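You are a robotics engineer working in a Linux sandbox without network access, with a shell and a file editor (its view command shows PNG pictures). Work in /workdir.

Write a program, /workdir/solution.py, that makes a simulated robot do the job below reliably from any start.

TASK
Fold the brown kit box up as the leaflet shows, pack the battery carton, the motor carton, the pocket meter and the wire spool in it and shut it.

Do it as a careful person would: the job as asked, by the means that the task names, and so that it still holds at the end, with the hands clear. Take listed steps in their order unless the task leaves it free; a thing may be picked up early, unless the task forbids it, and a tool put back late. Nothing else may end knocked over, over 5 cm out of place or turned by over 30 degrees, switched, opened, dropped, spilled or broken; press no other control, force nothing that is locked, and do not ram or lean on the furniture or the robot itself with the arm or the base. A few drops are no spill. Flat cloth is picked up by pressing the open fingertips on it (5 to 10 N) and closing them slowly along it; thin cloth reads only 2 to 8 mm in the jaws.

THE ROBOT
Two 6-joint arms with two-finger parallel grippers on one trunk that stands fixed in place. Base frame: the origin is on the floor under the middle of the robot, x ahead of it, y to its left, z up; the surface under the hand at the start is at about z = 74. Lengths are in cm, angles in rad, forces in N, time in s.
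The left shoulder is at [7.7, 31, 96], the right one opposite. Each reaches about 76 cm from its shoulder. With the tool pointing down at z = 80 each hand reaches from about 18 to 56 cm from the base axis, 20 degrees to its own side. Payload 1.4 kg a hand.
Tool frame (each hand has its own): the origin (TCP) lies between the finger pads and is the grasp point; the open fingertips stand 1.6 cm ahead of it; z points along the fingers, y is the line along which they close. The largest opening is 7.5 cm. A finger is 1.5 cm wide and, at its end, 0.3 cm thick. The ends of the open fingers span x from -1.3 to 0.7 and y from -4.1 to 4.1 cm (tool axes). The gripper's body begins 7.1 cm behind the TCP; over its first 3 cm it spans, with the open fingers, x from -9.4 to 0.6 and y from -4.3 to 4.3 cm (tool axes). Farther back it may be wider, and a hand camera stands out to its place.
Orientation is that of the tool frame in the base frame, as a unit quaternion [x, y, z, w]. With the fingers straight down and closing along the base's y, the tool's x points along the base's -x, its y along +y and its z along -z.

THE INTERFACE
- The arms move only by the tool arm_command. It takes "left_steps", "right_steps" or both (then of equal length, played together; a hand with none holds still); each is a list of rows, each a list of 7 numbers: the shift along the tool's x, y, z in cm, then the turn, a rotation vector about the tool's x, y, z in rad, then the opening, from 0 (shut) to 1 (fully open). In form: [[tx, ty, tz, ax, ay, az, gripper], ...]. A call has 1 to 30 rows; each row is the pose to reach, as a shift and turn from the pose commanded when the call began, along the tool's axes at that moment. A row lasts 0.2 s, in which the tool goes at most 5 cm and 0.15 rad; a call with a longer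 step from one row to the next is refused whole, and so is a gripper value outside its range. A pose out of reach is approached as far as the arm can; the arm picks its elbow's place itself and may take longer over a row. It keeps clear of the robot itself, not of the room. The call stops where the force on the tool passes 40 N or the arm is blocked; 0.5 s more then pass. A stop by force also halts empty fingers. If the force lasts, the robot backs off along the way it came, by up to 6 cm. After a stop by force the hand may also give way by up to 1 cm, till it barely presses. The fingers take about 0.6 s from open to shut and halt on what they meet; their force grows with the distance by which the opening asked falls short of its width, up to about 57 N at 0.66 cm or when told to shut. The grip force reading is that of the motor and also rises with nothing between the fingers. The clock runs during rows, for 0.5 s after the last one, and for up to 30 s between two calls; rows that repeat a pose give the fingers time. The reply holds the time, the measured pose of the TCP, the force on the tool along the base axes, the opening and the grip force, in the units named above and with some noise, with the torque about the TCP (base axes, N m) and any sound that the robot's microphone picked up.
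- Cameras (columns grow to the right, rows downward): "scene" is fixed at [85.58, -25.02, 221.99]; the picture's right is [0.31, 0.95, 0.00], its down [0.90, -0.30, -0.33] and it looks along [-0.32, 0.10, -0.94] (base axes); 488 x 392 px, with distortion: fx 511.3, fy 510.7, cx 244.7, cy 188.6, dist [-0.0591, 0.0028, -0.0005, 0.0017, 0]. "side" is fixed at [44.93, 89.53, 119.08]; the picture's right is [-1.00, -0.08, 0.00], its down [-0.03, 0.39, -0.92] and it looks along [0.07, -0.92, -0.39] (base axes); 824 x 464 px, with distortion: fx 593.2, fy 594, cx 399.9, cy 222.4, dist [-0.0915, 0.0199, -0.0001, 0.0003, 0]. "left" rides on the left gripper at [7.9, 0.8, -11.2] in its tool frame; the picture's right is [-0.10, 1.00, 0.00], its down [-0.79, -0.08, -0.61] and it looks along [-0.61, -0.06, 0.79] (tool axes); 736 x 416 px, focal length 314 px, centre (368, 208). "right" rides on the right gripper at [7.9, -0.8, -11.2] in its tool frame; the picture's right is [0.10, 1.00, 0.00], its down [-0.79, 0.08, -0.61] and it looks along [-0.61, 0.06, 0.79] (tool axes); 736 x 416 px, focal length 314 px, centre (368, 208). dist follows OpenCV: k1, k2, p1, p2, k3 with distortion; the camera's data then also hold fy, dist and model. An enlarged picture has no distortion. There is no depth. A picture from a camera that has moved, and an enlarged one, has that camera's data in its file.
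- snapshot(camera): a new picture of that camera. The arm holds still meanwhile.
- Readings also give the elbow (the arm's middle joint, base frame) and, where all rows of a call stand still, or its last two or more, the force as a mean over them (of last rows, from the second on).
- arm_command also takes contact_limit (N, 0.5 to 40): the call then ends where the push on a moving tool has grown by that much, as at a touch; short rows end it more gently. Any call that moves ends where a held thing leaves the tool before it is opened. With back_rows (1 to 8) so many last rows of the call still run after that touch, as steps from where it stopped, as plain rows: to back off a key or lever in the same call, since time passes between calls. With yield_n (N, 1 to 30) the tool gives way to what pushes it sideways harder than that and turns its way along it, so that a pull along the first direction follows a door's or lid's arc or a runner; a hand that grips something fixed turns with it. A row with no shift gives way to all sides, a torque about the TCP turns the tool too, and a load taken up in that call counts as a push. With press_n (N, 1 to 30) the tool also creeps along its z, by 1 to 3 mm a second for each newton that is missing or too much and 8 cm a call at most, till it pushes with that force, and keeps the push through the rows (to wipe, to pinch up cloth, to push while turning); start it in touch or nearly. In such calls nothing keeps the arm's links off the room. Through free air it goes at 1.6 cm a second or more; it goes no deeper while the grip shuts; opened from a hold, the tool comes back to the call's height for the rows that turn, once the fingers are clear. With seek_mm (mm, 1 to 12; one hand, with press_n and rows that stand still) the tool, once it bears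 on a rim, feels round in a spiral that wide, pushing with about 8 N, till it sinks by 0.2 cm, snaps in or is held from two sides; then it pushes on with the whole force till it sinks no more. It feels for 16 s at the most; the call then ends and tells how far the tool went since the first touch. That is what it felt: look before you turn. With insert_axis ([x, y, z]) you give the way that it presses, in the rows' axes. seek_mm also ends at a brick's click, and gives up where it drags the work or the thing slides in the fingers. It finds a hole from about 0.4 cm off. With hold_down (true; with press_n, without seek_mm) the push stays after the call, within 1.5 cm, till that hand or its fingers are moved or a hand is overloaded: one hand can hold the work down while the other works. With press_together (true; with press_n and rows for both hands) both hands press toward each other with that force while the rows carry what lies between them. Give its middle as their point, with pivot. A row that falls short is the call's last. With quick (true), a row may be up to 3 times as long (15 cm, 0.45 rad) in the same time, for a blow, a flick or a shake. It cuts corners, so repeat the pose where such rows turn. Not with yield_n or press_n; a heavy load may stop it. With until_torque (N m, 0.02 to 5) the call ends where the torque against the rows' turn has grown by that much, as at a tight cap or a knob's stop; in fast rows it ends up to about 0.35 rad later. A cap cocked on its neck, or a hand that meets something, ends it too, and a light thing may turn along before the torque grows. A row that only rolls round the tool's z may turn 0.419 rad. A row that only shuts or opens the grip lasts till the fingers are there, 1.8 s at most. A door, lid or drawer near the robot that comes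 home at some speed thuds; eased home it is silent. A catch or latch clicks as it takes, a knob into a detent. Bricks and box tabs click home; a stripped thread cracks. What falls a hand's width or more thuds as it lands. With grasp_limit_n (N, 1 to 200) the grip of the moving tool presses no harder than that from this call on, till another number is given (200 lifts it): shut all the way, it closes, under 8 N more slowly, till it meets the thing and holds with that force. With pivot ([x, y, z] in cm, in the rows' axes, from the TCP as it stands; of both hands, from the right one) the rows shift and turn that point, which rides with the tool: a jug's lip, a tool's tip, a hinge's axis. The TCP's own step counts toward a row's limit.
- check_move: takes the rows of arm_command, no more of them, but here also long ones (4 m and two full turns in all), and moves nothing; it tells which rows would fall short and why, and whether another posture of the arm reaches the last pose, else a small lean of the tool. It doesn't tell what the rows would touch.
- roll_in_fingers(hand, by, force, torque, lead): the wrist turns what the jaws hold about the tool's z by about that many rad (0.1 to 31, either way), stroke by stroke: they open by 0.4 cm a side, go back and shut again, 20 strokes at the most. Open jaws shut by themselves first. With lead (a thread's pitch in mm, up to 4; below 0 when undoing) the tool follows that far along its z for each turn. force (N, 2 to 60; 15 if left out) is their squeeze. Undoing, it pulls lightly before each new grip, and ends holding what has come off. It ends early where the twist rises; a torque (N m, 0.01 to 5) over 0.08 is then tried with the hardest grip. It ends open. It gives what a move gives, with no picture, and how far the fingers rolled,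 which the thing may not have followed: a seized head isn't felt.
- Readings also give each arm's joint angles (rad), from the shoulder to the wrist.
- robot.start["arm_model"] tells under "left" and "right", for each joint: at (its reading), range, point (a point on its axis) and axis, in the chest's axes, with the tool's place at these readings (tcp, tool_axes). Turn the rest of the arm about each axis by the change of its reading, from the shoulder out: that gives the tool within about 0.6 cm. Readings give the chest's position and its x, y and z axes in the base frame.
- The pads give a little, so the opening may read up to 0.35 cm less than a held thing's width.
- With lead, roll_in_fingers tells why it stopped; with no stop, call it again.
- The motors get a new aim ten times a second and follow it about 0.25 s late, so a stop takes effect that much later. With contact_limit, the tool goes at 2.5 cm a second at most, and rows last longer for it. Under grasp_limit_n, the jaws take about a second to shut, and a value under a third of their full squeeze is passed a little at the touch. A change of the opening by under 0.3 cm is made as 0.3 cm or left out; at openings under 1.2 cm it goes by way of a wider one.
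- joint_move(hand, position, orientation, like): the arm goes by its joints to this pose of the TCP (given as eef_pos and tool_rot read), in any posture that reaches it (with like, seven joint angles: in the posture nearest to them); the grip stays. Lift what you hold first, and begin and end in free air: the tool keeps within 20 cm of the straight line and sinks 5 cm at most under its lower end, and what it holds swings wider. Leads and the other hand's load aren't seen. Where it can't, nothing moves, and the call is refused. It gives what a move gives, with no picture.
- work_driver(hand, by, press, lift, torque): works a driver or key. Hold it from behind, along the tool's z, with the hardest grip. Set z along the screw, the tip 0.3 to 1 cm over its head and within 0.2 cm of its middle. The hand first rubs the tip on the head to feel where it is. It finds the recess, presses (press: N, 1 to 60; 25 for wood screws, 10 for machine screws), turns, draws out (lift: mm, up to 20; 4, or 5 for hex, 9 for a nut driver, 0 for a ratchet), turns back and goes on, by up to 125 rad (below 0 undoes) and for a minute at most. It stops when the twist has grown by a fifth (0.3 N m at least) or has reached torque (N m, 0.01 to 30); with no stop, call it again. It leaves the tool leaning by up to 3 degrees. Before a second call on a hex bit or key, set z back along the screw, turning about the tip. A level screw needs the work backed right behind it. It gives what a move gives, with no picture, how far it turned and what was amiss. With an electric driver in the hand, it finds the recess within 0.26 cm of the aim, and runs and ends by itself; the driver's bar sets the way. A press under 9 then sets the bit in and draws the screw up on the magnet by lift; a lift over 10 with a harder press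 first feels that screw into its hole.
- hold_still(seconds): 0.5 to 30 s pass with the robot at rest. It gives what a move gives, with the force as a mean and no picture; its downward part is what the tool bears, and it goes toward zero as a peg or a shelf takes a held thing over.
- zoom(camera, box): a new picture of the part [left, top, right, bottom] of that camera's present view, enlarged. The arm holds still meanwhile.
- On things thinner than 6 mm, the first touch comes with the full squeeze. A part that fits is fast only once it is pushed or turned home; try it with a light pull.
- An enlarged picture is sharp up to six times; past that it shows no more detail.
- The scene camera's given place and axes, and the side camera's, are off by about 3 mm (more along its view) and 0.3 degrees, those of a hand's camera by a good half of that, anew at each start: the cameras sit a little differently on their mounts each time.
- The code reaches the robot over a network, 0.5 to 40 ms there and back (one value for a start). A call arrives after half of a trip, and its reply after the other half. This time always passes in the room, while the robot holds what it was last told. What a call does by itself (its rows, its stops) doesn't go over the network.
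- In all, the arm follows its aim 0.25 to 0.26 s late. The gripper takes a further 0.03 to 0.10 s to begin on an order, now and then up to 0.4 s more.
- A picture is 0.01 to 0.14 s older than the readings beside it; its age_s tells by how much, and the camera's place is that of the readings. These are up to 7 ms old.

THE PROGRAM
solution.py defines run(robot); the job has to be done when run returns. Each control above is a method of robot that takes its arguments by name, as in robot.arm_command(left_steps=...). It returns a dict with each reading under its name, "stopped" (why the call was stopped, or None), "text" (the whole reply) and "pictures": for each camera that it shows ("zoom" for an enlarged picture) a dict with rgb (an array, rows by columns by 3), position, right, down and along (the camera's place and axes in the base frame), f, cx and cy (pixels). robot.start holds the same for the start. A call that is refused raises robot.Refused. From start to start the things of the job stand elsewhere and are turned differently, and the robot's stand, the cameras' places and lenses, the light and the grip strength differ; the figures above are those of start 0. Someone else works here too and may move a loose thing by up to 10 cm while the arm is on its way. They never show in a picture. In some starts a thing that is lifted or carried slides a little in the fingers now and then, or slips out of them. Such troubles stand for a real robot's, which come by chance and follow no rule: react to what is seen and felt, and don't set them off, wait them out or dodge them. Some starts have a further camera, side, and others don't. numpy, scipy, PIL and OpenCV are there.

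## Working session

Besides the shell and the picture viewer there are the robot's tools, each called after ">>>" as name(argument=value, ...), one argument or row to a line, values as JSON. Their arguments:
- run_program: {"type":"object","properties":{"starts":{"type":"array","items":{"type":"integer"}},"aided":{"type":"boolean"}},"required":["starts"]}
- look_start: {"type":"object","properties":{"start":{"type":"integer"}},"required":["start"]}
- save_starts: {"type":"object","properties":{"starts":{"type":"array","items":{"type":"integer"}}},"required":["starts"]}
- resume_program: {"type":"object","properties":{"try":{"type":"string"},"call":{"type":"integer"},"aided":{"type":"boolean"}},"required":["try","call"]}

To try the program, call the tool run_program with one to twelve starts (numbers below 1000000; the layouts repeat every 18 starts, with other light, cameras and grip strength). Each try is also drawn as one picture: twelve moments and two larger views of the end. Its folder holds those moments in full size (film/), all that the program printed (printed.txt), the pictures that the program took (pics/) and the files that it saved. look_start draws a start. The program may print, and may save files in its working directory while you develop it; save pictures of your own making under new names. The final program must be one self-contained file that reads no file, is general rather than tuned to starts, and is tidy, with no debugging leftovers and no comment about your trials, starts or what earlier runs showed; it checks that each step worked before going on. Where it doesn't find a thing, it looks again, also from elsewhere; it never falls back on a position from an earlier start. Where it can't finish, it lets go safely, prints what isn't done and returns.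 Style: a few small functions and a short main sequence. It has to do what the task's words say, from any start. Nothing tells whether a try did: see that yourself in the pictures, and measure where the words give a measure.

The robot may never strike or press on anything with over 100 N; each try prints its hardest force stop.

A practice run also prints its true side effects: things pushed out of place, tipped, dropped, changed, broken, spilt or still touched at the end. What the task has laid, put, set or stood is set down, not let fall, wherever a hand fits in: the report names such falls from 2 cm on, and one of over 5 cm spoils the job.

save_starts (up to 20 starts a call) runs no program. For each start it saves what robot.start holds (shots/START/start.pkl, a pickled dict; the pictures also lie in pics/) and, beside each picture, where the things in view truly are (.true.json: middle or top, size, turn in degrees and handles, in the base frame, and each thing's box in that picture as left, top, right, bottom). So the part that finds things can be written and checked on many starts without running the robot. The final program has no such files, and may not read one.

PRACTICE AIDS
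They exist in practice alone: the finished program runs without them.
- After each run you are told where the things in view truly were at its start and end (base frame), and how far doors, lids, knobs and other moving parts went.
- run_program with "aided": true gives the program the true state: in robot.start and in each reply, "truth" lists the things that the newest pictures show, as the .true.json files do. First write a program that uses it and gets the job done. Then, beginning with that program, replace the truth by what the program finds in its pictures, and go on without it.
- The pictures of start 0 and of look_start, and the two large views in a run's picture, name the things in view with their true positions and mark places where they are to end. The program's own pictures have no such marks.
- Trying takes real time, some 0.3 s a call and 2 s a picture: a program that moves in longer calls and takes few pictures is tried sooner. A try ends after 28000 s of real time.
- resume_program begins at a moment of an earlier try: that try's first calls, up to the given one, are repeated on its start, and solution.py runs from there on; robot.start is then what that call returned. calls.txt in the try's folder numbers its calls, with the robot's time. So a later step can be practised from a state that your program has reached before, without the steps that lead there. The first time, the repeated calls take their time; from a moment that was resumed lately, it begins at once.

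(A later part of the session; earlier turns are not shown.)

```bash
cd /workdir && ls && wc -l src/* && ./V 111 "== [!FED]|!! " 150 10
```

```text
B
L
S
V
dev
mk
pics
runs
shots
solution.py
src
start0
tmp
  423 src/a_core.py
  179 src/b_see.py
  106 src/c_cal.py
  239 src/d_items.py
  326 src/e_fold.py
  225 src/f_lid.py
   39 src/g_main.py
 1537 total
--- 111_start144
== ! clear_table: the wire spool is not in the jaws [985, 888, 918, 929, 283, 287]
#167 !!  row 7 (left hand): the held thing left the tool
== ! clear_table: the motor carton is not in the jaws [985, 888, 919, 944, 936, 287]
#428 !! ['heard: click, click'] None
== DONE call 596 t=0
== END BW=89 FW=89 IW=91 LBE=91 LFE=90 LLWg=88 LS=90 L=93 LF=87 RBE=91 RFE=90 RLWg=88 RS=90 WT=88
--- 111_start145
== ! fold_far_side: a side wall is not in the jaws [1107, 1088, 283, 287]
#379 !!  row 4 (left hand): the held thing left the tool
#386 !! ['heard: click, click'] None
== DONE call 553 t=0
== END BW=89 FW=89 IW=92 LBE=92 LFE=90 LLWg=89 LS=90 L=93 LF=87 RBE=91 RFE=90 RLWg=88 RS=90 WT=87
--- 111_start146
== ! clear_table: the battery carton is not in the jaws [985, 888, 919, 944, 936, 287]
#382 !!  row 4 (left hand): the held thing left the tool
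#385 !!  row 4 (left hand): the held thing left the tool
== ! fold_front: the tabs did not click [1275, 1267]
== ! fold_front: the doubled front wall is not in the jaws [1274, 1246, 283, 287]
== ! fold_front: the doubled front wall is not in the jaws [1274, 1246, 283, 287]
== ! fold_front: the doubled front wall is not in the jaws [1274, 1246, 283, 287]
#536 !! ["left hand out of reach, approached as far as the arm can: row 1 (row 1: the arm can't take that pose from this posture; short by 0.0 cm and 
== FAIL fold_front GivenUp()  [('attempt', 1532)]
== END BW=0 FW=51 IW=64 LBE=90 LFE=84 LLWg=0 LS=72 L=0 LF=0 RBE=79 RFE=88 RLWg=0 RS=92 WT=39
--- 111_start147
#392 !! ['heard: click, click'] None
== DONE call 557 t=0
== END BW=88 FW=89 IW=92 LBE=90 LFE=90 LLWg=89 LS=90 L=94 LF=86 RBE=90 RFE=90 RLWg=88 RS=90 WT=87
--- 111_start148
#401 !!  row 4 (left hand): the held thing left the tool
#404 !!  row 4 (left hand): the held thing left the tool
#411 !! ['heard: click, click'] None
== ! pack: the wire spool is not in the jaws [1442, 888, 919, 938, 936, 287]
== ! shut: the lid did not stay shut [1502]
== ! shut: the lid did not stay shut [1502]
== ! shut: the lid did not stay shut [1502]
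== ! shut: the lid did not stay shut [1502]
== FAIL shut GivenUp()  [('attempt', 1532)]
== END BW=50 FW=89 IW=93 LBE=88 LFE=90 LLWg=89 LS=89 L=54 LF=23 RBE=88 RFE=90 RLWg=87 RS=89 WT=86
--- 111_start155
== ! fold_front: the doubled front wall is not in the jaws [1274, 1246, 283, 287]
#451 !! ['right hand out of reach, approached as far as the arm can: row 2 (row 2: the arm would meet the other arm; short by 0.3 cm and 0.0 rad)'] No
#454 !! ['right hand out of reach, approached as far as the arm can: row 2 (row 2: the arm would meet the other arm; short by 1.2 cm and 0.0 rad)'] No
#457 !! ['right hand out of reach, approached as far as the arm can: row 2 (row 2: the arm would meet the other arm; short by 1.3 cm and 0.0 rad)'] No
== ! fold_front: the doubled front wall is not in the jaws [1274, 1246, 283, 287]
#507 !! ['right hand out of reach, approached as far as the arm can: row 3 (row 3: the arm would meet the other arm; short by 2.7 cm and 0.0 rad)'] No
== ! fold_front: the doubled front wall is not in the jaws [1274, 1246, 283, 287]
#549 !! ['right hand out of reach, approached as far as the arm can: row 2 (row 2: the arm would meet the other arm; short by 0.3 cm and 0.0 rad)'] No
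== FAIL fold_front GivenUp()  [('attempt', 1532)]
== END BW=0 FW=52 IW=60 LBE=88 LFE=83 LLWg=0 LS=77 L=0 LF=0 RBE=84 RFE=87 RLWg=0 RS=90 WT=46
--- 111_start157
#372 !!  row 4 (left hand): the held thing left the tool
#379 !! ['heard: click, click'] None
== DONE call 548 t=0
== END BW=89 FW=89 IW=91 LBE=91 LFE=90 LLWg=89 LS=90 L=93 LF=87 RBE=90 RFE=90 RLWg=88 RS=90 WT=88
--- 111_start161
#450 !! ['right hand out of reach, approached as far as the arm can: row 2 (row 2: the arm would meet the other arm; short by 2.8 cm and 0.0 rad)'] No
#453 !! ['right hand out of reach, approached as far as the arm can: row 2 (row 2: the arm would meet the other arm; short by 1.3 cm and 0.0 rad)'] No
== ! fold_front: the doubled front wall is not in the jaws [1274, 1246, 283, 287]
#504 !! ['right hand out of reach, approached as far as the arm can: row 3 (row 3: the arm would meet the other arm; short by 2.5 cm and 0.0 rad)'] No
== ! fold_front: the doubled front wall is not in the jaws [1274, 1246, 283, 287]
#547 !! ['right hand out of reach, approached as far as the arm can: row 3 (row 3: the arm would meet the other arm; short by 2.4 cm and 0.0 rad)'] No
#550 !! ['right hand out of reach, approached as far as the arm can: row 2 (row 2: the arm would meet the other arm; short by 2.3 cm and 0.0 rad)'] No
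#553 !! ['right hand out of reach, approached as far as the arm can: row 2 (row 2: the arm would meet the other arm; short by 2.4 cm and 0.0 rad)'] No
== FAIL fold_front GivenUp()  [('attempt', 1532)]
== END BW=0 FW=51 IW=63 LBE=90 LFE=85 LLWg=1 LS=72 L=0 LF=0 RBE=77 RFE=86 RLWg=0 RS=89 WT=41
```

```bash
cd /workdir && cat src/e_fold*
```

```text
# ---------------------------------------------------------------- making room

def choose_workplace(bot):
    """Where the box is folded, clear of what stands behind it; for the near side farther out, off the table's edge."""
    def roomiest(least, most, yaws, beyond):
        def crowding(place):
            points = place.world([(x, y, 0) for y in range(-30, 21, 2) for x in range(10, 15 if y < -14 else beyond + 1)])
            blank = (abs(bot.box.local(points)[:, :2] - (0, -8)) < (15.5, 29.5)).all(1)
            return (room(points)[~blank] < 0.3).sum() - (place.x + place.yaw / 4) / 3
        least = np.clip(bot.box.x - 3, least, most)
        return min((Frame(x, -8, yaw) for x in np.linspace(least, most, 6) for yaw in yaws), key=crowding)
    find_items(bot, SIZES)
    room = bare_table(bot)
    bot.workplace, bot.outpost = roomiest(35, 39.5, (0,), 18), roomiest(37, 42, (0, -6, -12), 15)


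def in_the_way(bot, item, shelf):
    """Does the item lie where the folding needs room, across the shelf places, or too far off for an upright grip?"""
    x, y, _ = bot.workplace.local(item.corners()).T
    square = item.round() or abs(sin(2 * item.frame.yaw)) < 0.4
    if square and y.min() > 34 and any(length(place.origin - item.frame.origin) < 1.9 for place in shelf):
        return False
    return (((abs(x) < 19) & (y < 34)).any() or any(item.distance(place.origin) < 4 for place in shelf)
            or not plan_move(bot, item, [bot.workplace.shifted(0, 8)], 20, 7))


def clear_table(bot):
    """Line up what is in the way to the left of the workplace, the nearest thing first."""
    shelf = [Frame(x, bot.workplace.y + 38, 0) for x in (55, 48, 41, 34)]
    for _ in range(12):
        find_items(bot, SIZES)
        todo = [item for item in bot.items.values() if in_the_way(bot, item, shelf)]
        if not todo:
            return
        todo.sort(key=lambda item: length(item.frame.origin - bot.arms['left'].points[0]))
        move_one(bot, [item.name for item in todo], [place.shifted(x, 0) for x in (0, 1, -1) for place in shelf], 50, 3)
    raise Trouble('the table could not be cleared')


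def look(bot, edges):
    bot.park()
    return find_box(bot, edges)


def slide_box(bot, shift, yaw=0):
    """Shift and turn the box with two fingertips on its floor."""
    start = Goal((-3, -4, 0.3), DOWN, OPEN)
    end = start.moved(rz(yaw), shift)
    pull = 3 * (end.p - start.p) / length(end.p - start.p) - 8 * Z
    bot.hop('right', start.by(0, 0, 1), 6.5)
    bot.move('right', [start.but(F=-8 * Z), start.but(F=pull), end.but(F=pull)], speed=4, spin=10, hold=1)
    bot.move('right', end.but(p=(*bot.where('right')[:2], 0.3), F=-2 * Z))


def keep_at(bot, place):
    """Find the box, and slide it back if it has left that place."""
    for _ in range(4):
        box = look(bot, ENDS)
        if box.near(place, 1.8, 7):
            return
        slide_box(bot, box.local(place.origin), place.yaw - box.yaw)
    raise Trouble('the box could not be slid back to its place')


def bring_within_reach(bot):
    """Slide the blank toward the workplace till its far side can be folded."""
    for _ in range(8):
        box = look(bot, FLAT)
        beyond = box.world([(x, y, 0) for x in (16, 18) for y in range(-14, 7, 2)])
        shift = box.local(bot.workplace.origin)
        if far_side(bot) and (length(shift) < 1.5 or (bare_table(bot)(beyond) > 0.3).all()):
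            return
        slide_box(bot, shift * min(1.15, 10 / length(shift)))
    raise Trouble('the blank could not be slid within reach')


# ---------------------------------------------------------------- the side walls

LEANING = {'left': rx(-33) @ rz(-90) @ DOWN, 'right': rx(33) @ rz(90) @ DOWN}      # closing along x


@dataclass
class Astride:
    """The right hand astride a side wall: one fingertip on the crease, the other under the wall's edge."""
    sx: int             # 1 for the far wall, -1 for the near one
    y: float
    yaw: float
    lean: float         # along the crease, for each degree of rolling

    def __call__(self, roll, span, press, moment=0, gap=None, inset=0, tilt=None):
        tilt = 5 + self.lean * max(0, roll - 10) if tilt is None else tilt
        axis, upright = -self.sx * Y, rz(self.yaw) @ DOWN
        return Goal((self.sx * (8.85 - inset), self.y, 0.28), turn(axis, roll) @ upright @ ry(-tilt),
                    span if gap is None else gap, press * (np.clip(roll / 200, 0, 0.15) * X - Z), moment * axis,
                    (0.4, -self.sx * upright[0, 1] * span / 2, 1.8))


def far_side(bot):
    """A way to take the far side wall where the blank lies, or None."""
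    for jaws in (Astride(1, y, yaw, 0.1) for y in (-4, -6) for yaw in (90, -90)):
        if bot.reaches('right', jaws(-3, 7, 0, inset=1.3), jaws(0, 3, 0).by(0, 0, 6), jaws(45, 4, 0), margin=0.1, elbow=0.8):
            return jaws
    return None


def pinch_side(bot, jaws, roll, grip):
    """Pinch a side wall that lies about flat between its crease and its edge, and roll it up."""
    h, width = 'right', 4.5
    bot.move(h, jaws(-2, 7, 0, inset=1.3).by(0, 0, 0.8))
    bot.move(h, [jaws(-2, 7, 2, -7, inset=1.3), jaws(-2, 7, 16, -56, inset=1.3)], speed=4)
    bot.move(h, [jaws(-2.5, span, 16, -8 * span, inset=span / 2 - 2.2) for span in np.linspace(6.6, 4.6, 6)], hold=1, grip=30)
    bot.move(h, [jaws(-2.5, width, 26, -35), jaws(-2.5, width, 26, -25, 3.5)], hold=3, grip=grip)
    span = bot.move(h, [jaws(9, width, 26, 18, 3.5), jaws(20, width, 24, 28, 3.5)], spin=14)
    if span > 4 and roll > 20:
        span = bot.move(h, jaws(roll, width, 20, 40, 3.5), spin=23)
    if span > 4:
        bot.wait(3)
    bot.move(h, [jaws(roll, span, 10), jaws(roll, 5.4, 8), jaws(0, 5.4, 8)])
    return span > 4


def raise_side(bot, jaws):
    """Card springs back, so a side wall comes up stroke by stroke, till the jaws shut on it upright."""
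    h = 'right'
    bot.hop(h, jaws(8, 7, 0, inset=1.3).by(0, 0, 1.5), 7)
    bot.settle(h, 0.5)
    for roll, grips in ((20, (12, 15, 10)), (35, (17, 14))):
        if not any(pinch_side(bot, jaws, roll, grip) for grip in grips):
            break
    for _ in range(4):
        span = bot.move(h, [jaws(0, 5.4, 22), jaws(0, 4, 22, 0, 0)], hold=6, grip=20)
        if span < 2.9:
            break
        span = bot.move(h, [jaws(25, span, 18, 20, 0), jaws(45, span, 14, 25, 0)], spin=23)
        bot.wait(3)
        bot.move(h, [jaws(45, span, 10), jaws(45, 5.4, 8), jaws(0, 5.4, 8)])
    tilt = 5 + 25 * jaws.lean
    bot.move(h, [jaws(0, span, 10, 0, span + 1), jaws(0, span + 1, 10, tilt=tilt)])
    bot.take(h, [jaws(0, span + 1, 16, tilt=tilt), jaws(0, 0.3, 16, 30, 0, tilt=tilt)], 'a side wall')
    bot.move(h, jaws(35, 0.3, 12, 50, 0, tilt=tilt), spin=23)
    bot.wait(3)
    bot.move(h, jaws(0, 0.3, 8, 15, 0, tilt=tilt))


def carry_by_side(bot, jaws, place):
    """Set the blank square at a place by the side wall that is in the jaws, and let go of it."""
    held = jaws(-3, 0.3, 0, 0, 0, tilt=5 + 25 * jaws.lean).by(0, 0, 0.3)
    bot.move('right', held)
    bot.frame = bot.box = place
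    bot.move('right', held, speed=8, spin=15)
    bot.settle('right')
    bot.move('right', [held.by(0, 0, -0.2), held.but(gap=2.5), held.by(0, 0, 5.5, gap=3)])


def fold_far_side(bot):
    bring_within_reach(bot)
    jaws = far_side(bot)
    raise_side(bot, jaws)
    carry_by_side(bot, jaws, bot.outpost)


def fold_near_side(bot):
    keep_at(bot, bot.outpost)
    jaws = Astride(-1, 6, 90, 0.85)
    raise_side(bot, jaws)
    carry_by_side(bot, jaws, bot.workplace)


def crease_near_side(bot):
    """Push the near side over onto the floor, so that it springs back to upright."""
    def over(angle, share=1.0, gap=1.6):
        angles, c, s = (90, 110, 130, 140, 148, 157), -cos(angle), sin(angle)
        x = min(4.8 * c + 0.14 * s - 1.6, (2.9 * c - 0.14) / s)
        z = 2.9 if angle < 128 else min(2.9, (x * s + 0.14) / c)
        F = np.interp(angle, angles, (1.5, 3.5, 5, 7, 7, 7)) * X - np.interp(angle, angles, (0, 0.5, 2, 10, 17, 23)) * Z
        return Goal((x - 7.85, -3.5, z + 0.14), LEANING['right'], gap, share * F, point=(0.3, 0, 1.8))
    hold = Goal((3.5, 4, 0.3), rx(-40) @ rz(-90) @ DOWN, 3.75, point=(0.4, 0, 1.8))
    keep_at(bot, bot.workplace)
    bot.hop('right', over(90, 0, 4).by(-1.3, 0, 0), 6.5)
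    bot.hop('left', hold.by(0, 0, 1))
    bot.move('left', [hold.but(F=-2 * Z), hold.but(F=-16 * Z)], speed=4)
    for angles in ((90, 100, 110, 120, 130), (140,), (148,), (157,)):
        bot.move('right', [over(angle) for angle in angles], speed=4)
    if bot.where('right')[2] < 0.9:
        raise Trouble('the finger slid off the near side')
    bot.wait(3.5)
    bot.move('right', [over(140, 0.5, 2), over(120, 0.3, 3), over(95, 0, 3), over(95, 0, 3).by(0, 0, 3.5)], speed=5)
    bot.move('left', [hold, hold.by(0, 3, 8)])


# ---------------------------------------------------------------- the ears

def fold_ear(bot, sx, sy):
    """One hand holds the side wall while the other sweeps its ear round, well past square, and then feels for it."""
    hand, top = ('left', 138) if sy > 0 else ('right', 150)
    holder = opposite(hand)
    hold = Goal((sx * 8.7, -sy * 4.5, 0.3), ry(sx * 3) @ LEANING[holder], 4.5, point=(0.4, 0, 1.8))

    def sweep(angle, off=0.7, force=2):
        ear, back = np.array([-sx * sin(angle), sy * cos(angle), 0]), np.array([sx * cos(angle), sy * sin(angle), 0])
        return Goal((sx * 8.8, sy * 8.8, 2.4) + 4.2 * ear + off * back, LEANING[hand], 0, -force * back)
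    keep_at(bot, bot.workplace)
    bot.hop(holder, hold.by(sx * 0.6, 0, 0.6), 6.5)
    bot.take(holder, [hold.but(gap=0), hold.but(gap=0, F=-10 * Z)], 'a side wall', hold=2, speed=3)
    bot.hop(hand, sweep(-30, 2, 0), 6.5)
    bot.move(hand, [sweep(angle) for angle in np.linspace(-27, top, 19)], speed=6)
    bot.wait(3)
    bot.move(hand, [sweep(angle, 1, 0) for angle in np.linspace(top - 20, 72, 4)] + [sweep(68, 1.2, 0).by(0, 0, 4.5)], speed=8)
    bot.move(holder, hold.but(gap=0), hold=1)
    bot.move(holder, [hold.by(0, 0, 0.3), hold.by(sx * 0.5, 0, 6)])
    bot.park(holder)
    folded = Goal((sx * 5.5, sy * 8.8, 3), ry(-12 - sx * 12) @ DOWN, 4.5)
    bot.hop(hand, folded, 7)
    bot.take(hand, folded.but(gap=0), 'the folded ear')
    bot.move(hand, [folded, folded.above(7)])


def fold_ears(bot):
    for sy in (-1, 1):
        for sx in (1, -1):
            attempt(bot, fold_ear, sx, sy)


# ---------------------------------------------------------------- the front wall

FRONT_HINGE = np.array([0, 9.15, 0.14])
FRONT_WALL = (0.6, 1.2)         # its least and greatest thickness when it is doubled


def up(angle):
    """The direction that rises from y by that angle."""
    return np.array([0, cos(angle), sin(angle)])


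def on_front(wall, top, inner, way, off=0.14):
    """The point `way` along the inner wall, for these angles of the wall and of the two strips beyond it."""
    return FRONT_HINGE + 4.82 * up(wall) + 0.69 * up(wall + top) + way * up(wall + inner) + off * up(wall + inner - 90)


def front_jaws(tip, rise, gap, F=0 * X, moment=0):
    """The left hand at the front wall, with its outer fingertip at `tip` and its fingers rising outward."""
    return Goal(tip + X, rx(rise - 90) @ DOWN, gap, F, moment * X, (0.1, gap / 2, 1.8))


def get_under_front(bot):
    """Tip the blank up by its near wall and slide the left hand's fingers under its front end."""
    def tipped(angle):
        return wall.by(-12.2, 0, 0, gap=0).moved(ry(angle), 12.2 * X)
    wall = Goal((-8.75, 2, 2.3), ry(-3) @ LEANING['right'], 3, point=(0.2, 0, 1.8))
    under = front_jaws(np.array([0, 17.6, 0.3]), 32, 0)
    bot.hop('left', under.by(0, 5, 0.8))
    bot.hop('right', wall, 7)
    bot.take('right', wall.but(gap=0), 'the near wall', grip=25)
    bot.move('right', tipped(11), speed=5, hold=1)
    bot.check('right', 'the near wall')
    bot.move('left', [under.by(0, 3, 0.3), under.but(F=-Z)], speed=5)
    bot.check('right', 'the near wall')
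    bot.move('right', tipped(2), speed=4)
    bot.move('right', tipped(2).but(gap=3), hold=1)


def hold_far_side(bot):
    """One finger of the right hand holds the floor down, the other keeps the far wall upright."""
    R = ry(-2) @ rx(43) @ rz(90) @ DOWN

    def hold(gap, press):
        return Goal((3.7, 0, 0.3), R, gap, -press * Z, point=(0.4, -np.sign(R[0, 1]) * gap / 2, 1.8))
    bot.hop('right', hold(OPEN, 0).by(0, 0, 1))
    bot.move('right', [hold(OPEN, 2), hold(OPEN, 10)], speed=4)
    bot.move('right', [hold(gap, 10) for gap in (7, 6.5, 6, 5.5, 5.1)] + [hold(5.1, 18)], speed=1.5, hold=2, grip=200)
    return hold(5.1, 18)


def roll_front_over(bot, hold):
    """Raise the front wall with the lower finger, then bend the inner wall over the ears with the upper one."""
    def raising(angle):
        gap, inner = np.interp(angle, (20, 70), (0, 4.4)), np.interp(angle, (0, 15), (0, 10))
        F = np.interp(angle, (0, 10), (1, 4)) * up(angle + inner + 90)
        return front_jaws(on_front(angle, inner / 2, inner, 2.8, 0.2) - gap * up(122), 32, gap, F, np.cross(gap * up(122), F)[0])

    def bending(inner):
        lead, tip = on_front(90, min(inner - 10, 95), inner, 3.3), np.array([0, 9.33, 4.3])
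        tip[2] = min(tip[2], lead[2])
        rise = bearing(*(lead - tip)[:0:-1]) % 360 - 90
        F, z = 9 * up(inner + 180), 4.3 if rise < 89 else 4.8
        back = max(0, (36 - np.cross(lead - FRONT_HINGE, F)[0]) / (z - 0.14))
        return front_jaws(tip, rise, length(lead - tip), F - back * Y, np.cross(lead - tip, F)[0] + back * (z - tip[2]))

    def lowering(z, gap, press, moment):
        return front_jaws(np.array([0, 9.4, z]), 90, gap, -press * Z - 2 * Y, moment + press * gap / 2)
    stages = [[raising(angle + more) for more in (-20, -10, 0)] for angle in (30, 60, 90)]
    stages += [[bending(inner - 10), bending(inner)] for inner in range(35, 136, 20)]
    stages += [[lowering(2, 3.6, 12, 12)], [lowering(1, 3.9, 18, 12)] + [lowering(0.3, 3.9, 18, 12)] * 3,
               [lowering(0.3, 3, 6, 8), lowering(0.4, 2.3, 2, 4)]]
    for goals in stages:
        bot.move('left', goals, hold.but(F=hold.F - goals[-1].F[1] / 2 * Y), speed=4, spin=23)
    bot.take('left', lowering(0.45, 1, 0, 0).but(gap=0), 'the doubled front wall', FRONT_WALL, hold=4)


def lock_front(bot):
    """Rock the pads up the doubled wall and push down, so that they click its tabs into the floor; then press it home."""
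    held = bot.goal('left').but(p=bot.where('left'))
    bot.move('left', held, hold=3, grip=8)
    for _ in range(3):
        bot.move('left', [held.but(R=ry(angle) @ held.R, F=4 * Z) for angle in (-20, 2, -20, 2, -20, 2, 0)])
        bot.move('left', held.but(F=-24 * Z), hold=3)
        if bot.heard.count('click') >= 2:
            break
    bot.move('left', held)
    astride = Goal((1, bot.where('left', TIP)[1], 1), DOWN, 3.75)
    top = Goal(astride.p + (-1, -0.2, 4.1), rz(35) @ DOWN)
    bot.move('left', [astride, astride.by(0, 0, 5.8), top.by(0, 0, 1.6)], hold=2, grip=200)
    bot.settle('left')
    bot.move('left', top.but(F=-2 * Z), speed=3)
    bot.move('left', top.but(F=-24 * Z), hold=3)
    bot.move('left', [top, top.by(0, 0, 3)], bot.goal('right').slack(gap=OPEN))
    if bot.heard.count('click') < 2:
        raise Trouble('the tabs did not click')
    bot.walls_up = True


def fold_front(bot):
    keep_at(bot, bot.workplace)
    get_under_front(bot)
    roll_front_over(bot, hold_far_side(bot))
    lock_front(bot)
```

```bash
cd /workdir && cat src/a_core.py
```

```text
"""Fold the kit box as the leaflet shows, pack the four things in it and shut it.

Lengths are in cm, forces in N, moments in N cm and angles in degrees. Goals are given in a frame
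that stands on the table. The box's frame has its origin in the middle of the floor, y toward the
front wall and x toward the side that is far from the robot.
"""
from contextlib import suppress
from dataclasses import dataclass, field, replace

import cv2
import numpy as np
from scipy.optimize import least_squares
from scipy.spatial.transform import Rotation

DEG = np.pi / 180
X, Y, Z = np.eye(3)
TABLE_Z = 74.0
DOWN = np.diag([-1.0, 1.0, -1.0])                   # fingers straight down, closing along y
TIP = (0.1, 0.0, 1.8)                               # between the fingertips, in the tool's frame
OPEN = 7.5
BLOCKED = 9.2                                       # a command much farther than this from the hand counts as blocked
JOINTS = [0, 1, 3, 4, 5, 6]
STIFFNESS = np.array([80, 80, 80, 10, 10, 10.0])    # of the joints, N m per rad
HULL = np.array([(0, 4, 1.8), (0, -4, 1.8), (-9.4, 4.3, -7), (-9.4, -4.3, -7), (0.6, 4.3, -7),
                 (0.6, -4.3, -7), (10, 0, -11), (-7.5, 0, -17), (-4.4, 0, -20)])
PARK = {'left': (25, 51, 20), 'right': (25, -52, 20)}


class Trouble(Exception):
    """A step did not come out as it should."""


class GivenUp(Exception):
    """A step went wrong time after time."""


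# ---------------------------------------------------------------- geometry

def turn(axis, degrees=1 / DEG):
    return cv2.Rodrigues(np.asarray(axis, float) * degrees * DEG)[0]


def rx(degrees):
    return turn(X, degrees)


def ry(degrees):
    return turn(Y, degrees)


def rz(degrees):
    return turn(Z, degrees)


def rotvec(R):
    return Rotation.from_matrix(R).as_rotvec()


def sin(degrees):
    return np.sin(degrees * DEG)


def cos(degrees):
    return np.cos(degrees * DEG)


def bearing(across, along):
    return np.arctan2(across, along) / DEG


def length(v):
    return np.linalg.norm(v, axis=-1)


class Frame:
    """A place and heading on the table."""

    def __init__(self, x, y, yaw):
        self.x, self.y, self.yaw = x, y, yaw
        self.origin, self.R = np.array([x, y, TABLE_Z]), rz(yaw)

    def world(self, p):
        return self.origin + np.asarray(p, float) @ self.R.T

    def local(self, p):
        return (p - self.origin) @ self.R

    def shifted(self, x, y, yaw=0):
        return Frame(*self.world((x, y, 0))[:2], self.yaw + yaw)

    def near(self, other, distance, degrees):
        return length(self.origin - other.origin) < distance and abs(self.yaw - other.yaw) < degrees


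TABLE = Frame(0, 0, 0)


@dataclass
class Goal:
    """The tool's point `point` stands at `p`; there it exerts the force F and the moment M."""
    p: np.ndarray
    R: np.ndarray
    gap: float = 0.0
    F: np.ndarray = field(default=(0, 0, 0))
    M: np.ndarray = field(default=(0, 0, 0))
    point: np.ndarray = field(default=TIP)

    def __post_init__(self):
        self.p, self.F, self.M, self.point = (np.array(v, float) for v in (self.p, self.F, self.M, self.point))

    def but(self, **changes):
        return replace(self, **changes)

    def by(self, *shift, **changes):
        return replace(self, p=self.p + shift, **changes)

    def slack(self, **changes):
        return replace(self, F=(0, 0, 0), M=(0, 0, 0), **changes)

    def above(self, z):
        return self.slack(p=(*self.p[:2], max(z, self.p[2])))

    def about(self, point):
        """The same goal, told for another point of the tool."""
        d = self.R @ (point - self.point)
        return replace(self, p=self.p + d, M=self.M - np.cross(d, self.F), point=point)

    def moved(self, R, shift):
        return replace(self, p=R @ self.p + shift, R=R @ self.R, F=R @ self.F, M=R @ self.M)


# ---------------------------------------------------------------- arms

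class Arm:
    """Kinematics of one arm, with the errors that the calibration finds."""

    def __init__(self, hand, start):
        model, chest = start['arm_model'][hand], np.array(start['chest position'])
        self.zero, self.limits = np.array(model['at'])[JOINTS], np.array(model['range'])[JOINTS]
        self.points, self.axes = np.array(model['point'])[JOINTS] + chest, np.array(model['axis'])[JOINTS]
        self.axes /= length(self.axes)[:, None]
        self.tcp = np.array(model['tcp']) + chest
        self.tool = Rotation.from_matrix(np.array(model['tool_axes']).T).as_matrix()
        self.errors = np.zeros((4, 6))      # joint offsets, sag, the stand's pose, the camera's mount
        self.q = self.sent = self.zero      # the goal's joint angles, and those last commanded
        self.trim = np.zeros(6)             # added to the command against the joints' friction
        self.goal = Goal(self.tcp, self.tool, OPEN, point=(0, 0, 0))
        self.taken_at = np.inf              # the height at which the jaws last took hold

    def nominal(self, q):
        """The TCP's place and axes as they would be read, and the joints' axes and places."""
        R, t, axes, points = np.eye(3), np.zeros(3), [], []
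        for axis, point, angle in zip(self.axes, self.points, q - self.zero):
            axes.append(R @ axis)
            points.append(R @ point + t)
            Q = turn(axis * angle)
            R, t = R @ Q, t + R @ (point - Q @ point)
        return R @ self.tcp + t, R @ self.tool, np.array(axes), np.array(points)

    def weight(self, q):
        """Rough torque of the arm's own weight on each joint."""
        p, R, axes, points = self.nominal(q)
        centres = [*(points[1:4] + points[2:5]) / 2, p + R @ (-4.4, 0, -10)]
        torque = np.zeros(6)
        for centre, kg, n in zip(centres, (1.47, 0.98, 0.5, 1.0), (2, 3, 4, 6)):
            d = centre - points[:n]
            torque[:n] += 0.0981 * kg * (axes[:n, 1] * d[:, 0] - axes[:n, 0] * d[:, 1])
        return torque

    def actual(self, q):
        """Like `nominal`, but where the hand truly is."""
        offset, sag, stand, _ = self.errors
        p, R, axes, points = self.nominal(q + DEG * (offset + sag * self.weight(q) * (1, .1, .1, 1, 1, 1)))
        Q = turn(stand[:3], 1)
        return self.points[0] + Q @ (p - self.points[0]) + stand[3:] / 2, Q @ R, axes, points

    def solve(self, goal, q, margin=0.02):
        """Joint angles near q for a goal in the base frame, or None."""
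        for _ in range(40):
            p, R, axes, points = self.actual(q)
            error = np.r_[goal.p - goal.R @ goal.point - p, 20 * rotvec(goal.R @ R.T)]
            if length(error) < 0.01:
                break
            J = np.vstack([np.cross(axes, p - points).T, 20 * axes.T])
            step = np.linalg.solve(J.T @ J + 0.5 * np.eye(6), J.T @ error)
            q = np.clip(q + step * min(1, 0.4 / abs(step).max()), *(self.limits + (margin, -margin)).T)
        return q if length(error) < 0.3 else None

    def posture(self, goal, margin=0.02, elbow=0.45):
        """Joint angles for a goal that may be far from the present pose, or None."""
        for roll in (0, 1.5, -1.5):
            q = self.solve(goal, np.array([0, 0.7, 1.4, 0.9, 1.57, roll]), margin)
            if q is not None and q[2] > elbow:
                return q
        return None

    def command(self, q, goal):
        """Joint angles to command so that the soft joints exert the goal's force and moment."""
        p, _, axes, points = self.actual(q)
        push = (np.cross(axes, goal.p - points) @ goal.F + axes @ goal.M) / 100 / STIFFNESS
        return q + self.trim + push * min(1, BLOCKED / (length(self.actual(q + push)[0] - p) + 1e-9))

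    def hull(self, q):
        p, R = self.actual(q)[:2]
        return p + HULL @ R.T

    def rows(self, path):
        """Rows of arm_command for a list of (joint angles, gap)."""
        p0, R0 = self.nominal(self.sent)[:2]
        poses = [(*self.nominal(step[:6])[:2], step[6]) for step in path]
        self.sent = path[-1][:6]
        return [np.r_[(p - p0) @ R0, rotvec(R0.T @ R), np.clip(gap / OPEN, 0, 1)].tolist() for p, R, gap in poses]

    def rows_needed(self, q0, q1, cm=4.6, rad=0.14):
        (p0, R0), (p1, R1) = self.nominal(q0[:6])[:2], self.nominal(q1[:6])[:2]
        return int(np.ceil(max(1, length(p1 - p0) / cm, length(rotvec(R0.T @ R1)) / rad)))


class Bot:
    """Moves the hands to goals in `frame` and takes pictures."""

    def __init__(self, robot):
        self.robot, self.reading, self.heard = robot, robot.start, ''
        self.arms = {hand: Arm(hand, robot.start) for hand in ('left', 'right')}
        self.frame = self.box = self.workplace = self.outpost = TABLE
        self.scene_error = np.eye(3), np.zeros(3)
        self.items, self.walls_up = {}, False

    def joints(self, hand):
        return np.array(self.reading[hand + '_joint angles'])[JOINTS]

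    def gap(self, hand):
        return self.reading[hand + '_finger_gap']

    def goal(self, hand):
        """The hand's last goal, in the present frame."""
        return self.arms[hand].goal.moved(self.frame.R.T, self.frame.local(0))

    def where(self, hand, point=None):
        """Where a point of the tool (by default the last goal's) truly is, in the present frame."""
        p, R = self.arms[hand].actual(self.joints(hand))[:2]
        return self.frame.local(p + R @ (self.arms[hand].goal.point if point is None else point))

    def to_world(self, goal):
        return goal.moved(self.frame.R, self.frame.origin)

    def reaches(self, hand, *goals, margin=0.06, elbow=0.55):
        return all(self.arms[hand].posture(self.to_world(goal), margin, elbow) is not None for goal in goals)

    def line(self, hand, goals, speed, spin):
        """(joint angles, goal) for every 0.2 s of a straight way through the goals."""
        arm = self.arms[hand]
        a, q, path = arm.goal, arm.q, []
        for b in map(self.to_world, goals if isinstance(goals, list) else [goals]):
            a = a.about(b.point)
            twist = rotvec(a.R.T @ b.R)
            n = max(1, length(b.p - a.p) * 5 / speed, length(twist) * 5 / spin / DEG, length(b.F - a.F) / 4)
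            for t in np.linspace(0, 1, int(np.ceil(n)) + 1)[1:]:
                mix = {k: (1 - t) * getattr(a, k) + t * getattr(b, k) for k in ('p', 'gap', 'F', 'M')}
                goal = b.but(R=a.R @ turn(twist * t), **mix)
                q = arm.solve(goal, q)
                if q is None:
                    raise Trouble(f'the {hand} hand cannot reach {goal.p.round(1)}')
                path.append((q, goal))
            a = b
        return path

    def move(self, hand, goals, other=None, speed=15, spin=35, hold=0, grip=None):
        """Move a hand straight through its goals, and with it the other hand through `other`."""
        paths = {hand: self.line(hand, goals, speed, spin)}
        if other is not None:
            paths[opposite(hand)] = self.line(opposite(hand), other, speed, spin)
        n = max(map(len, paths.values()))
        self.play({h: [path[min(len(path), -(-k * len(path) // n)) - 1] for k in range(1, n + hold + 1)]
                   for h, path in paths.items()}, grip)
        return self.gap(hand)

    def take(self, hand, goals, what, thickness=(0.1, 0.6), grip=200, hold=3, speed=15):
        """Shut the jaws along the goals, and check that they hold something of the right thickness."""
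        if self.move(hand, goals, speed=speed, hold=hold, grip=grip) > thickness[1]:
            self.move(hand, self.goal(hand), hold=4)
        self.arms[hand].taken_at = self.goal(hand).about(np.array(TIP)).p[2]
        self.check(hand, what, thickness)

    def check(self, hand, what, thickness=(0.1, 0.6)):
        if not thickness[0] < self.gap(hand) < thickness[1]:
            raise Trouble(f'{what} is not in the jaws')

    def play(self, paths, grip=None, jolts=2):
        steps = {h: [np.r_[self.arms[h].sent, self.arms[h].goal.gap]] for h in paths}
        for stage in zip(*paths.values()):
            ends = {h: np.r_[self.arms[h].command(q, goal), goal.gap] for h, (q, goal) in zip(paths, stage)}
            n = max(self.arms[h].rows_needed(steps[h][-1], ends[h]) for h in paths)
            for h in paths:
                steps[h] += list(np.linspace(steps[h][-1], ends[h], n + 1)[1:])
        for h in paths:
            self.arms[h].q, self.arms[h].goal = paths[h][-1]
        for row in range(1, len(steps[h]), 30):
            rows = {h + '_steps': self.arms[h].rows(steps[h][row:row + 30]) for h in paths}
            self.reading = self.robot.arm_command(**rows, **({'grasp_limit_n': grip} if grip else {}))
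            self.heard += ''.join(line for line in self.reading['text'].split('\n') if 'heard' in line)
            if self.reading['stopped'] or 'out of reach' in self.reading['text']:
                return self.halted(paths, jolts)

    def halted(self, paths, jolts):
        """Go on after a stop if only card slid off a pad, or a pad jolted."""
        stop, rows = self.reading['stopped'] or 'a pose was out of reach', max(map(len, paths.values()))
        paths = {h: paths.get(h, [(arm.q, arm.goal)] * rows) for h, arm in self.arms.items()}
        self.command_anew()
        jolted = 'force on the tool' in stop and all(length(paths[h][-1][1].p - self.arms[h].goal.p) < 9 for h in paths)
        if not ('left the tool' in stop or jolted and jolts):
            raise Trouble(stop)
        behind = sum(length(np.array([q for q, _ in path]) - self.arms[h].q) for h, path in paths.items())
        self.play({h: path[behind.argmin():] + path[-1:] for h, path in paths.items()}, None, jolts - jolted)

    def command_anew(self):
        """Rows count from the commanded poses, which a stop changes: set them to where the hands stand."""
        for _ in range(3):
            stopped = False
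            for hand, arm in self.arms.items():
                arm.q = arm.sent = self.joints(hand)
                arm.goal = Goal(*arm.actual(arm.q)[:2], arm.goal.gap, point=(0, 0, 0))
                p, R = arm.nominal(arm.q)[:2]
                with suppress(self.robot.Refused):
                    self.reading = self.robot.joint_move(hand=hand, position=p.tolist(),
                                                         orientation=Rotation.from_matrix(R).as_quat().tolist(),
                                                         like=self.reading[hand + '_joint angles'])
                    stopped = stopped or self.reading['stopped']
            if not stopped:
                return

    def swing(self, hand, goal, floor=0):
        """Go to a goal through free air by the joints, with the fingertips not below `floor`."""
        arm, goal = self.arms[hand], self.to_world(goal)
        start, end = arm.goal.about(goal.point), arm.posture(goal)
        if end is None:
            raise Trouble(f'the {hand} hand cannot reach {goal.p.round(1)}')
        arm.trim, path = np.zeros(6), []
        for t in (1 - cos(np.linspace(0, 180, arm.rows_needed(arm.q, end, 2.8, 0.095) + 1)[1:])) / 2:
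            q = arm.q + t * (end - arm.q)
            p, R = arm.actual(q)[:2]
            step = Goal(p + R @ goal.point, R, start.gap + t * (goal.gap - start.gap), point=goal.point)
            lifted = arm.solve(step.above(TABLE_Z + floor), q)
            path.append((q if lifted is None else lifted, step))
        self.play({hand: path + [(end, goal)]})

    def overhead(self, hand, goal, z):
        """The goal raised to the height z, and drawn in toward the shoulder if the arm needs that."""
        inward = (self.frame.local(self.arms[hand].points[0]) - goal.p) * (1, 1, 0)
        for cm in (0, 1, 2, 3, 5, 8):
            raised = goal.above(z).by(*cm * inward / length(inward))
            if self.reaches(hand, raised, margin=0.03):
                return raised
        return goal.above(z)

    def rise(self, hand, z):
        here = self.goal(hand).about(np.array(TIP))
        if here.p[2] < z - 0.3:
            self.move(hand, [here.slack(), self.overhead(hand, here, z)])

    def hop(self, hand, goal, z=8):
        """Go up to the height z, over and down to the goal."""
        self.rise(hand, z)
        self.swing(hand, self.overhead(hand, goal, z), z)
        if goal.p[2] < z:
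            self.move(hand, goal)

    def settle(self, hand, within=0.2):
        """Take out what the joints' friction leaves between a free hand and its goal."""
        arm = self.arms[hand]
        for _ in range(2):
            if length(self.where(hand) - self.goal(hand).p) < within:
                break
            arm.trim = np.clip(arm.trim + 0.8 * (arm.q - self.joints(hand)), -0.04, 0.04)
            self.move(hand, self.goal(hand))

    def parked(self, hand):
        return length(self.arms[hand].goal.about(np.array(TIP)).p - TABLE.world(PARK[hand])) < 1

    def park(self, *hands):
        frame, self.frame = self.frame, TABLE
        for hand in hands or self.arms:
            if not self.parked(hand):
                self.rise(hand, 9)
                self.swing(hand, Goal(PARK[hand], DOWN, self.arms[hand].goal.gap), 9)
        self.frame = frame

    def let_go(self, hand):
        """Set down what the hand holds, open it, draw it back along its fingers and park it."""
        here = self.goal(hand).about(np.array(TIP)).slack()
        if here.gap == 0 and self.gap(hand) > 0.1:
            here.p[2] = min(here.p[2], self.arms[hand].taken_at)
        free = here.but(gap=min(OPEN, self.gap(hand) + 1.5))
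        for goals in () if self.parked(hand) else ([here], [free, free], [free.by(*-4 * free.R[:, 2])]):
            with suppress(Trouble):
                self.move(hand, goals, speed=6)
        for _ in range(3):
            with suppress(Trouble):
                self.park(hand)

    def wait(self, seconds):
        self.reading = self.robot.hold_still(seconds=seconds)

    def hand_picture(self, hand):
        self.wait(1)
        picture = self.robot.snapshot(camera=hand)['pictures'][hand]
        return hand_camera(self.arms[hand], self.joints(hand), picture)

    def scene_picture(self, centre, radius):
        """An enlarged picture from above of the table round `centre`."""
        camera = self.robot.start['pictures']['scene']
        height, width = camera['rgb'].shape[:2]
        half = min(radius * camera['f'] / ((centre - camera['position']) @ camera['along']), height / 2 - 1)
        half = np.array([half * width / height, half])
        middle = np.clip(project(camera, centre), half, (width, height) - half)
        box = np.r_[middle - half, middle + half].astype(int).tolist()
        return moved_camera(self.robot.zoom(camera='scene', box=box)['pictures']['zoom'], *self.scene_error)


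def opposite(hand):
    return 'left' if hand == 'right' else 'right'
```

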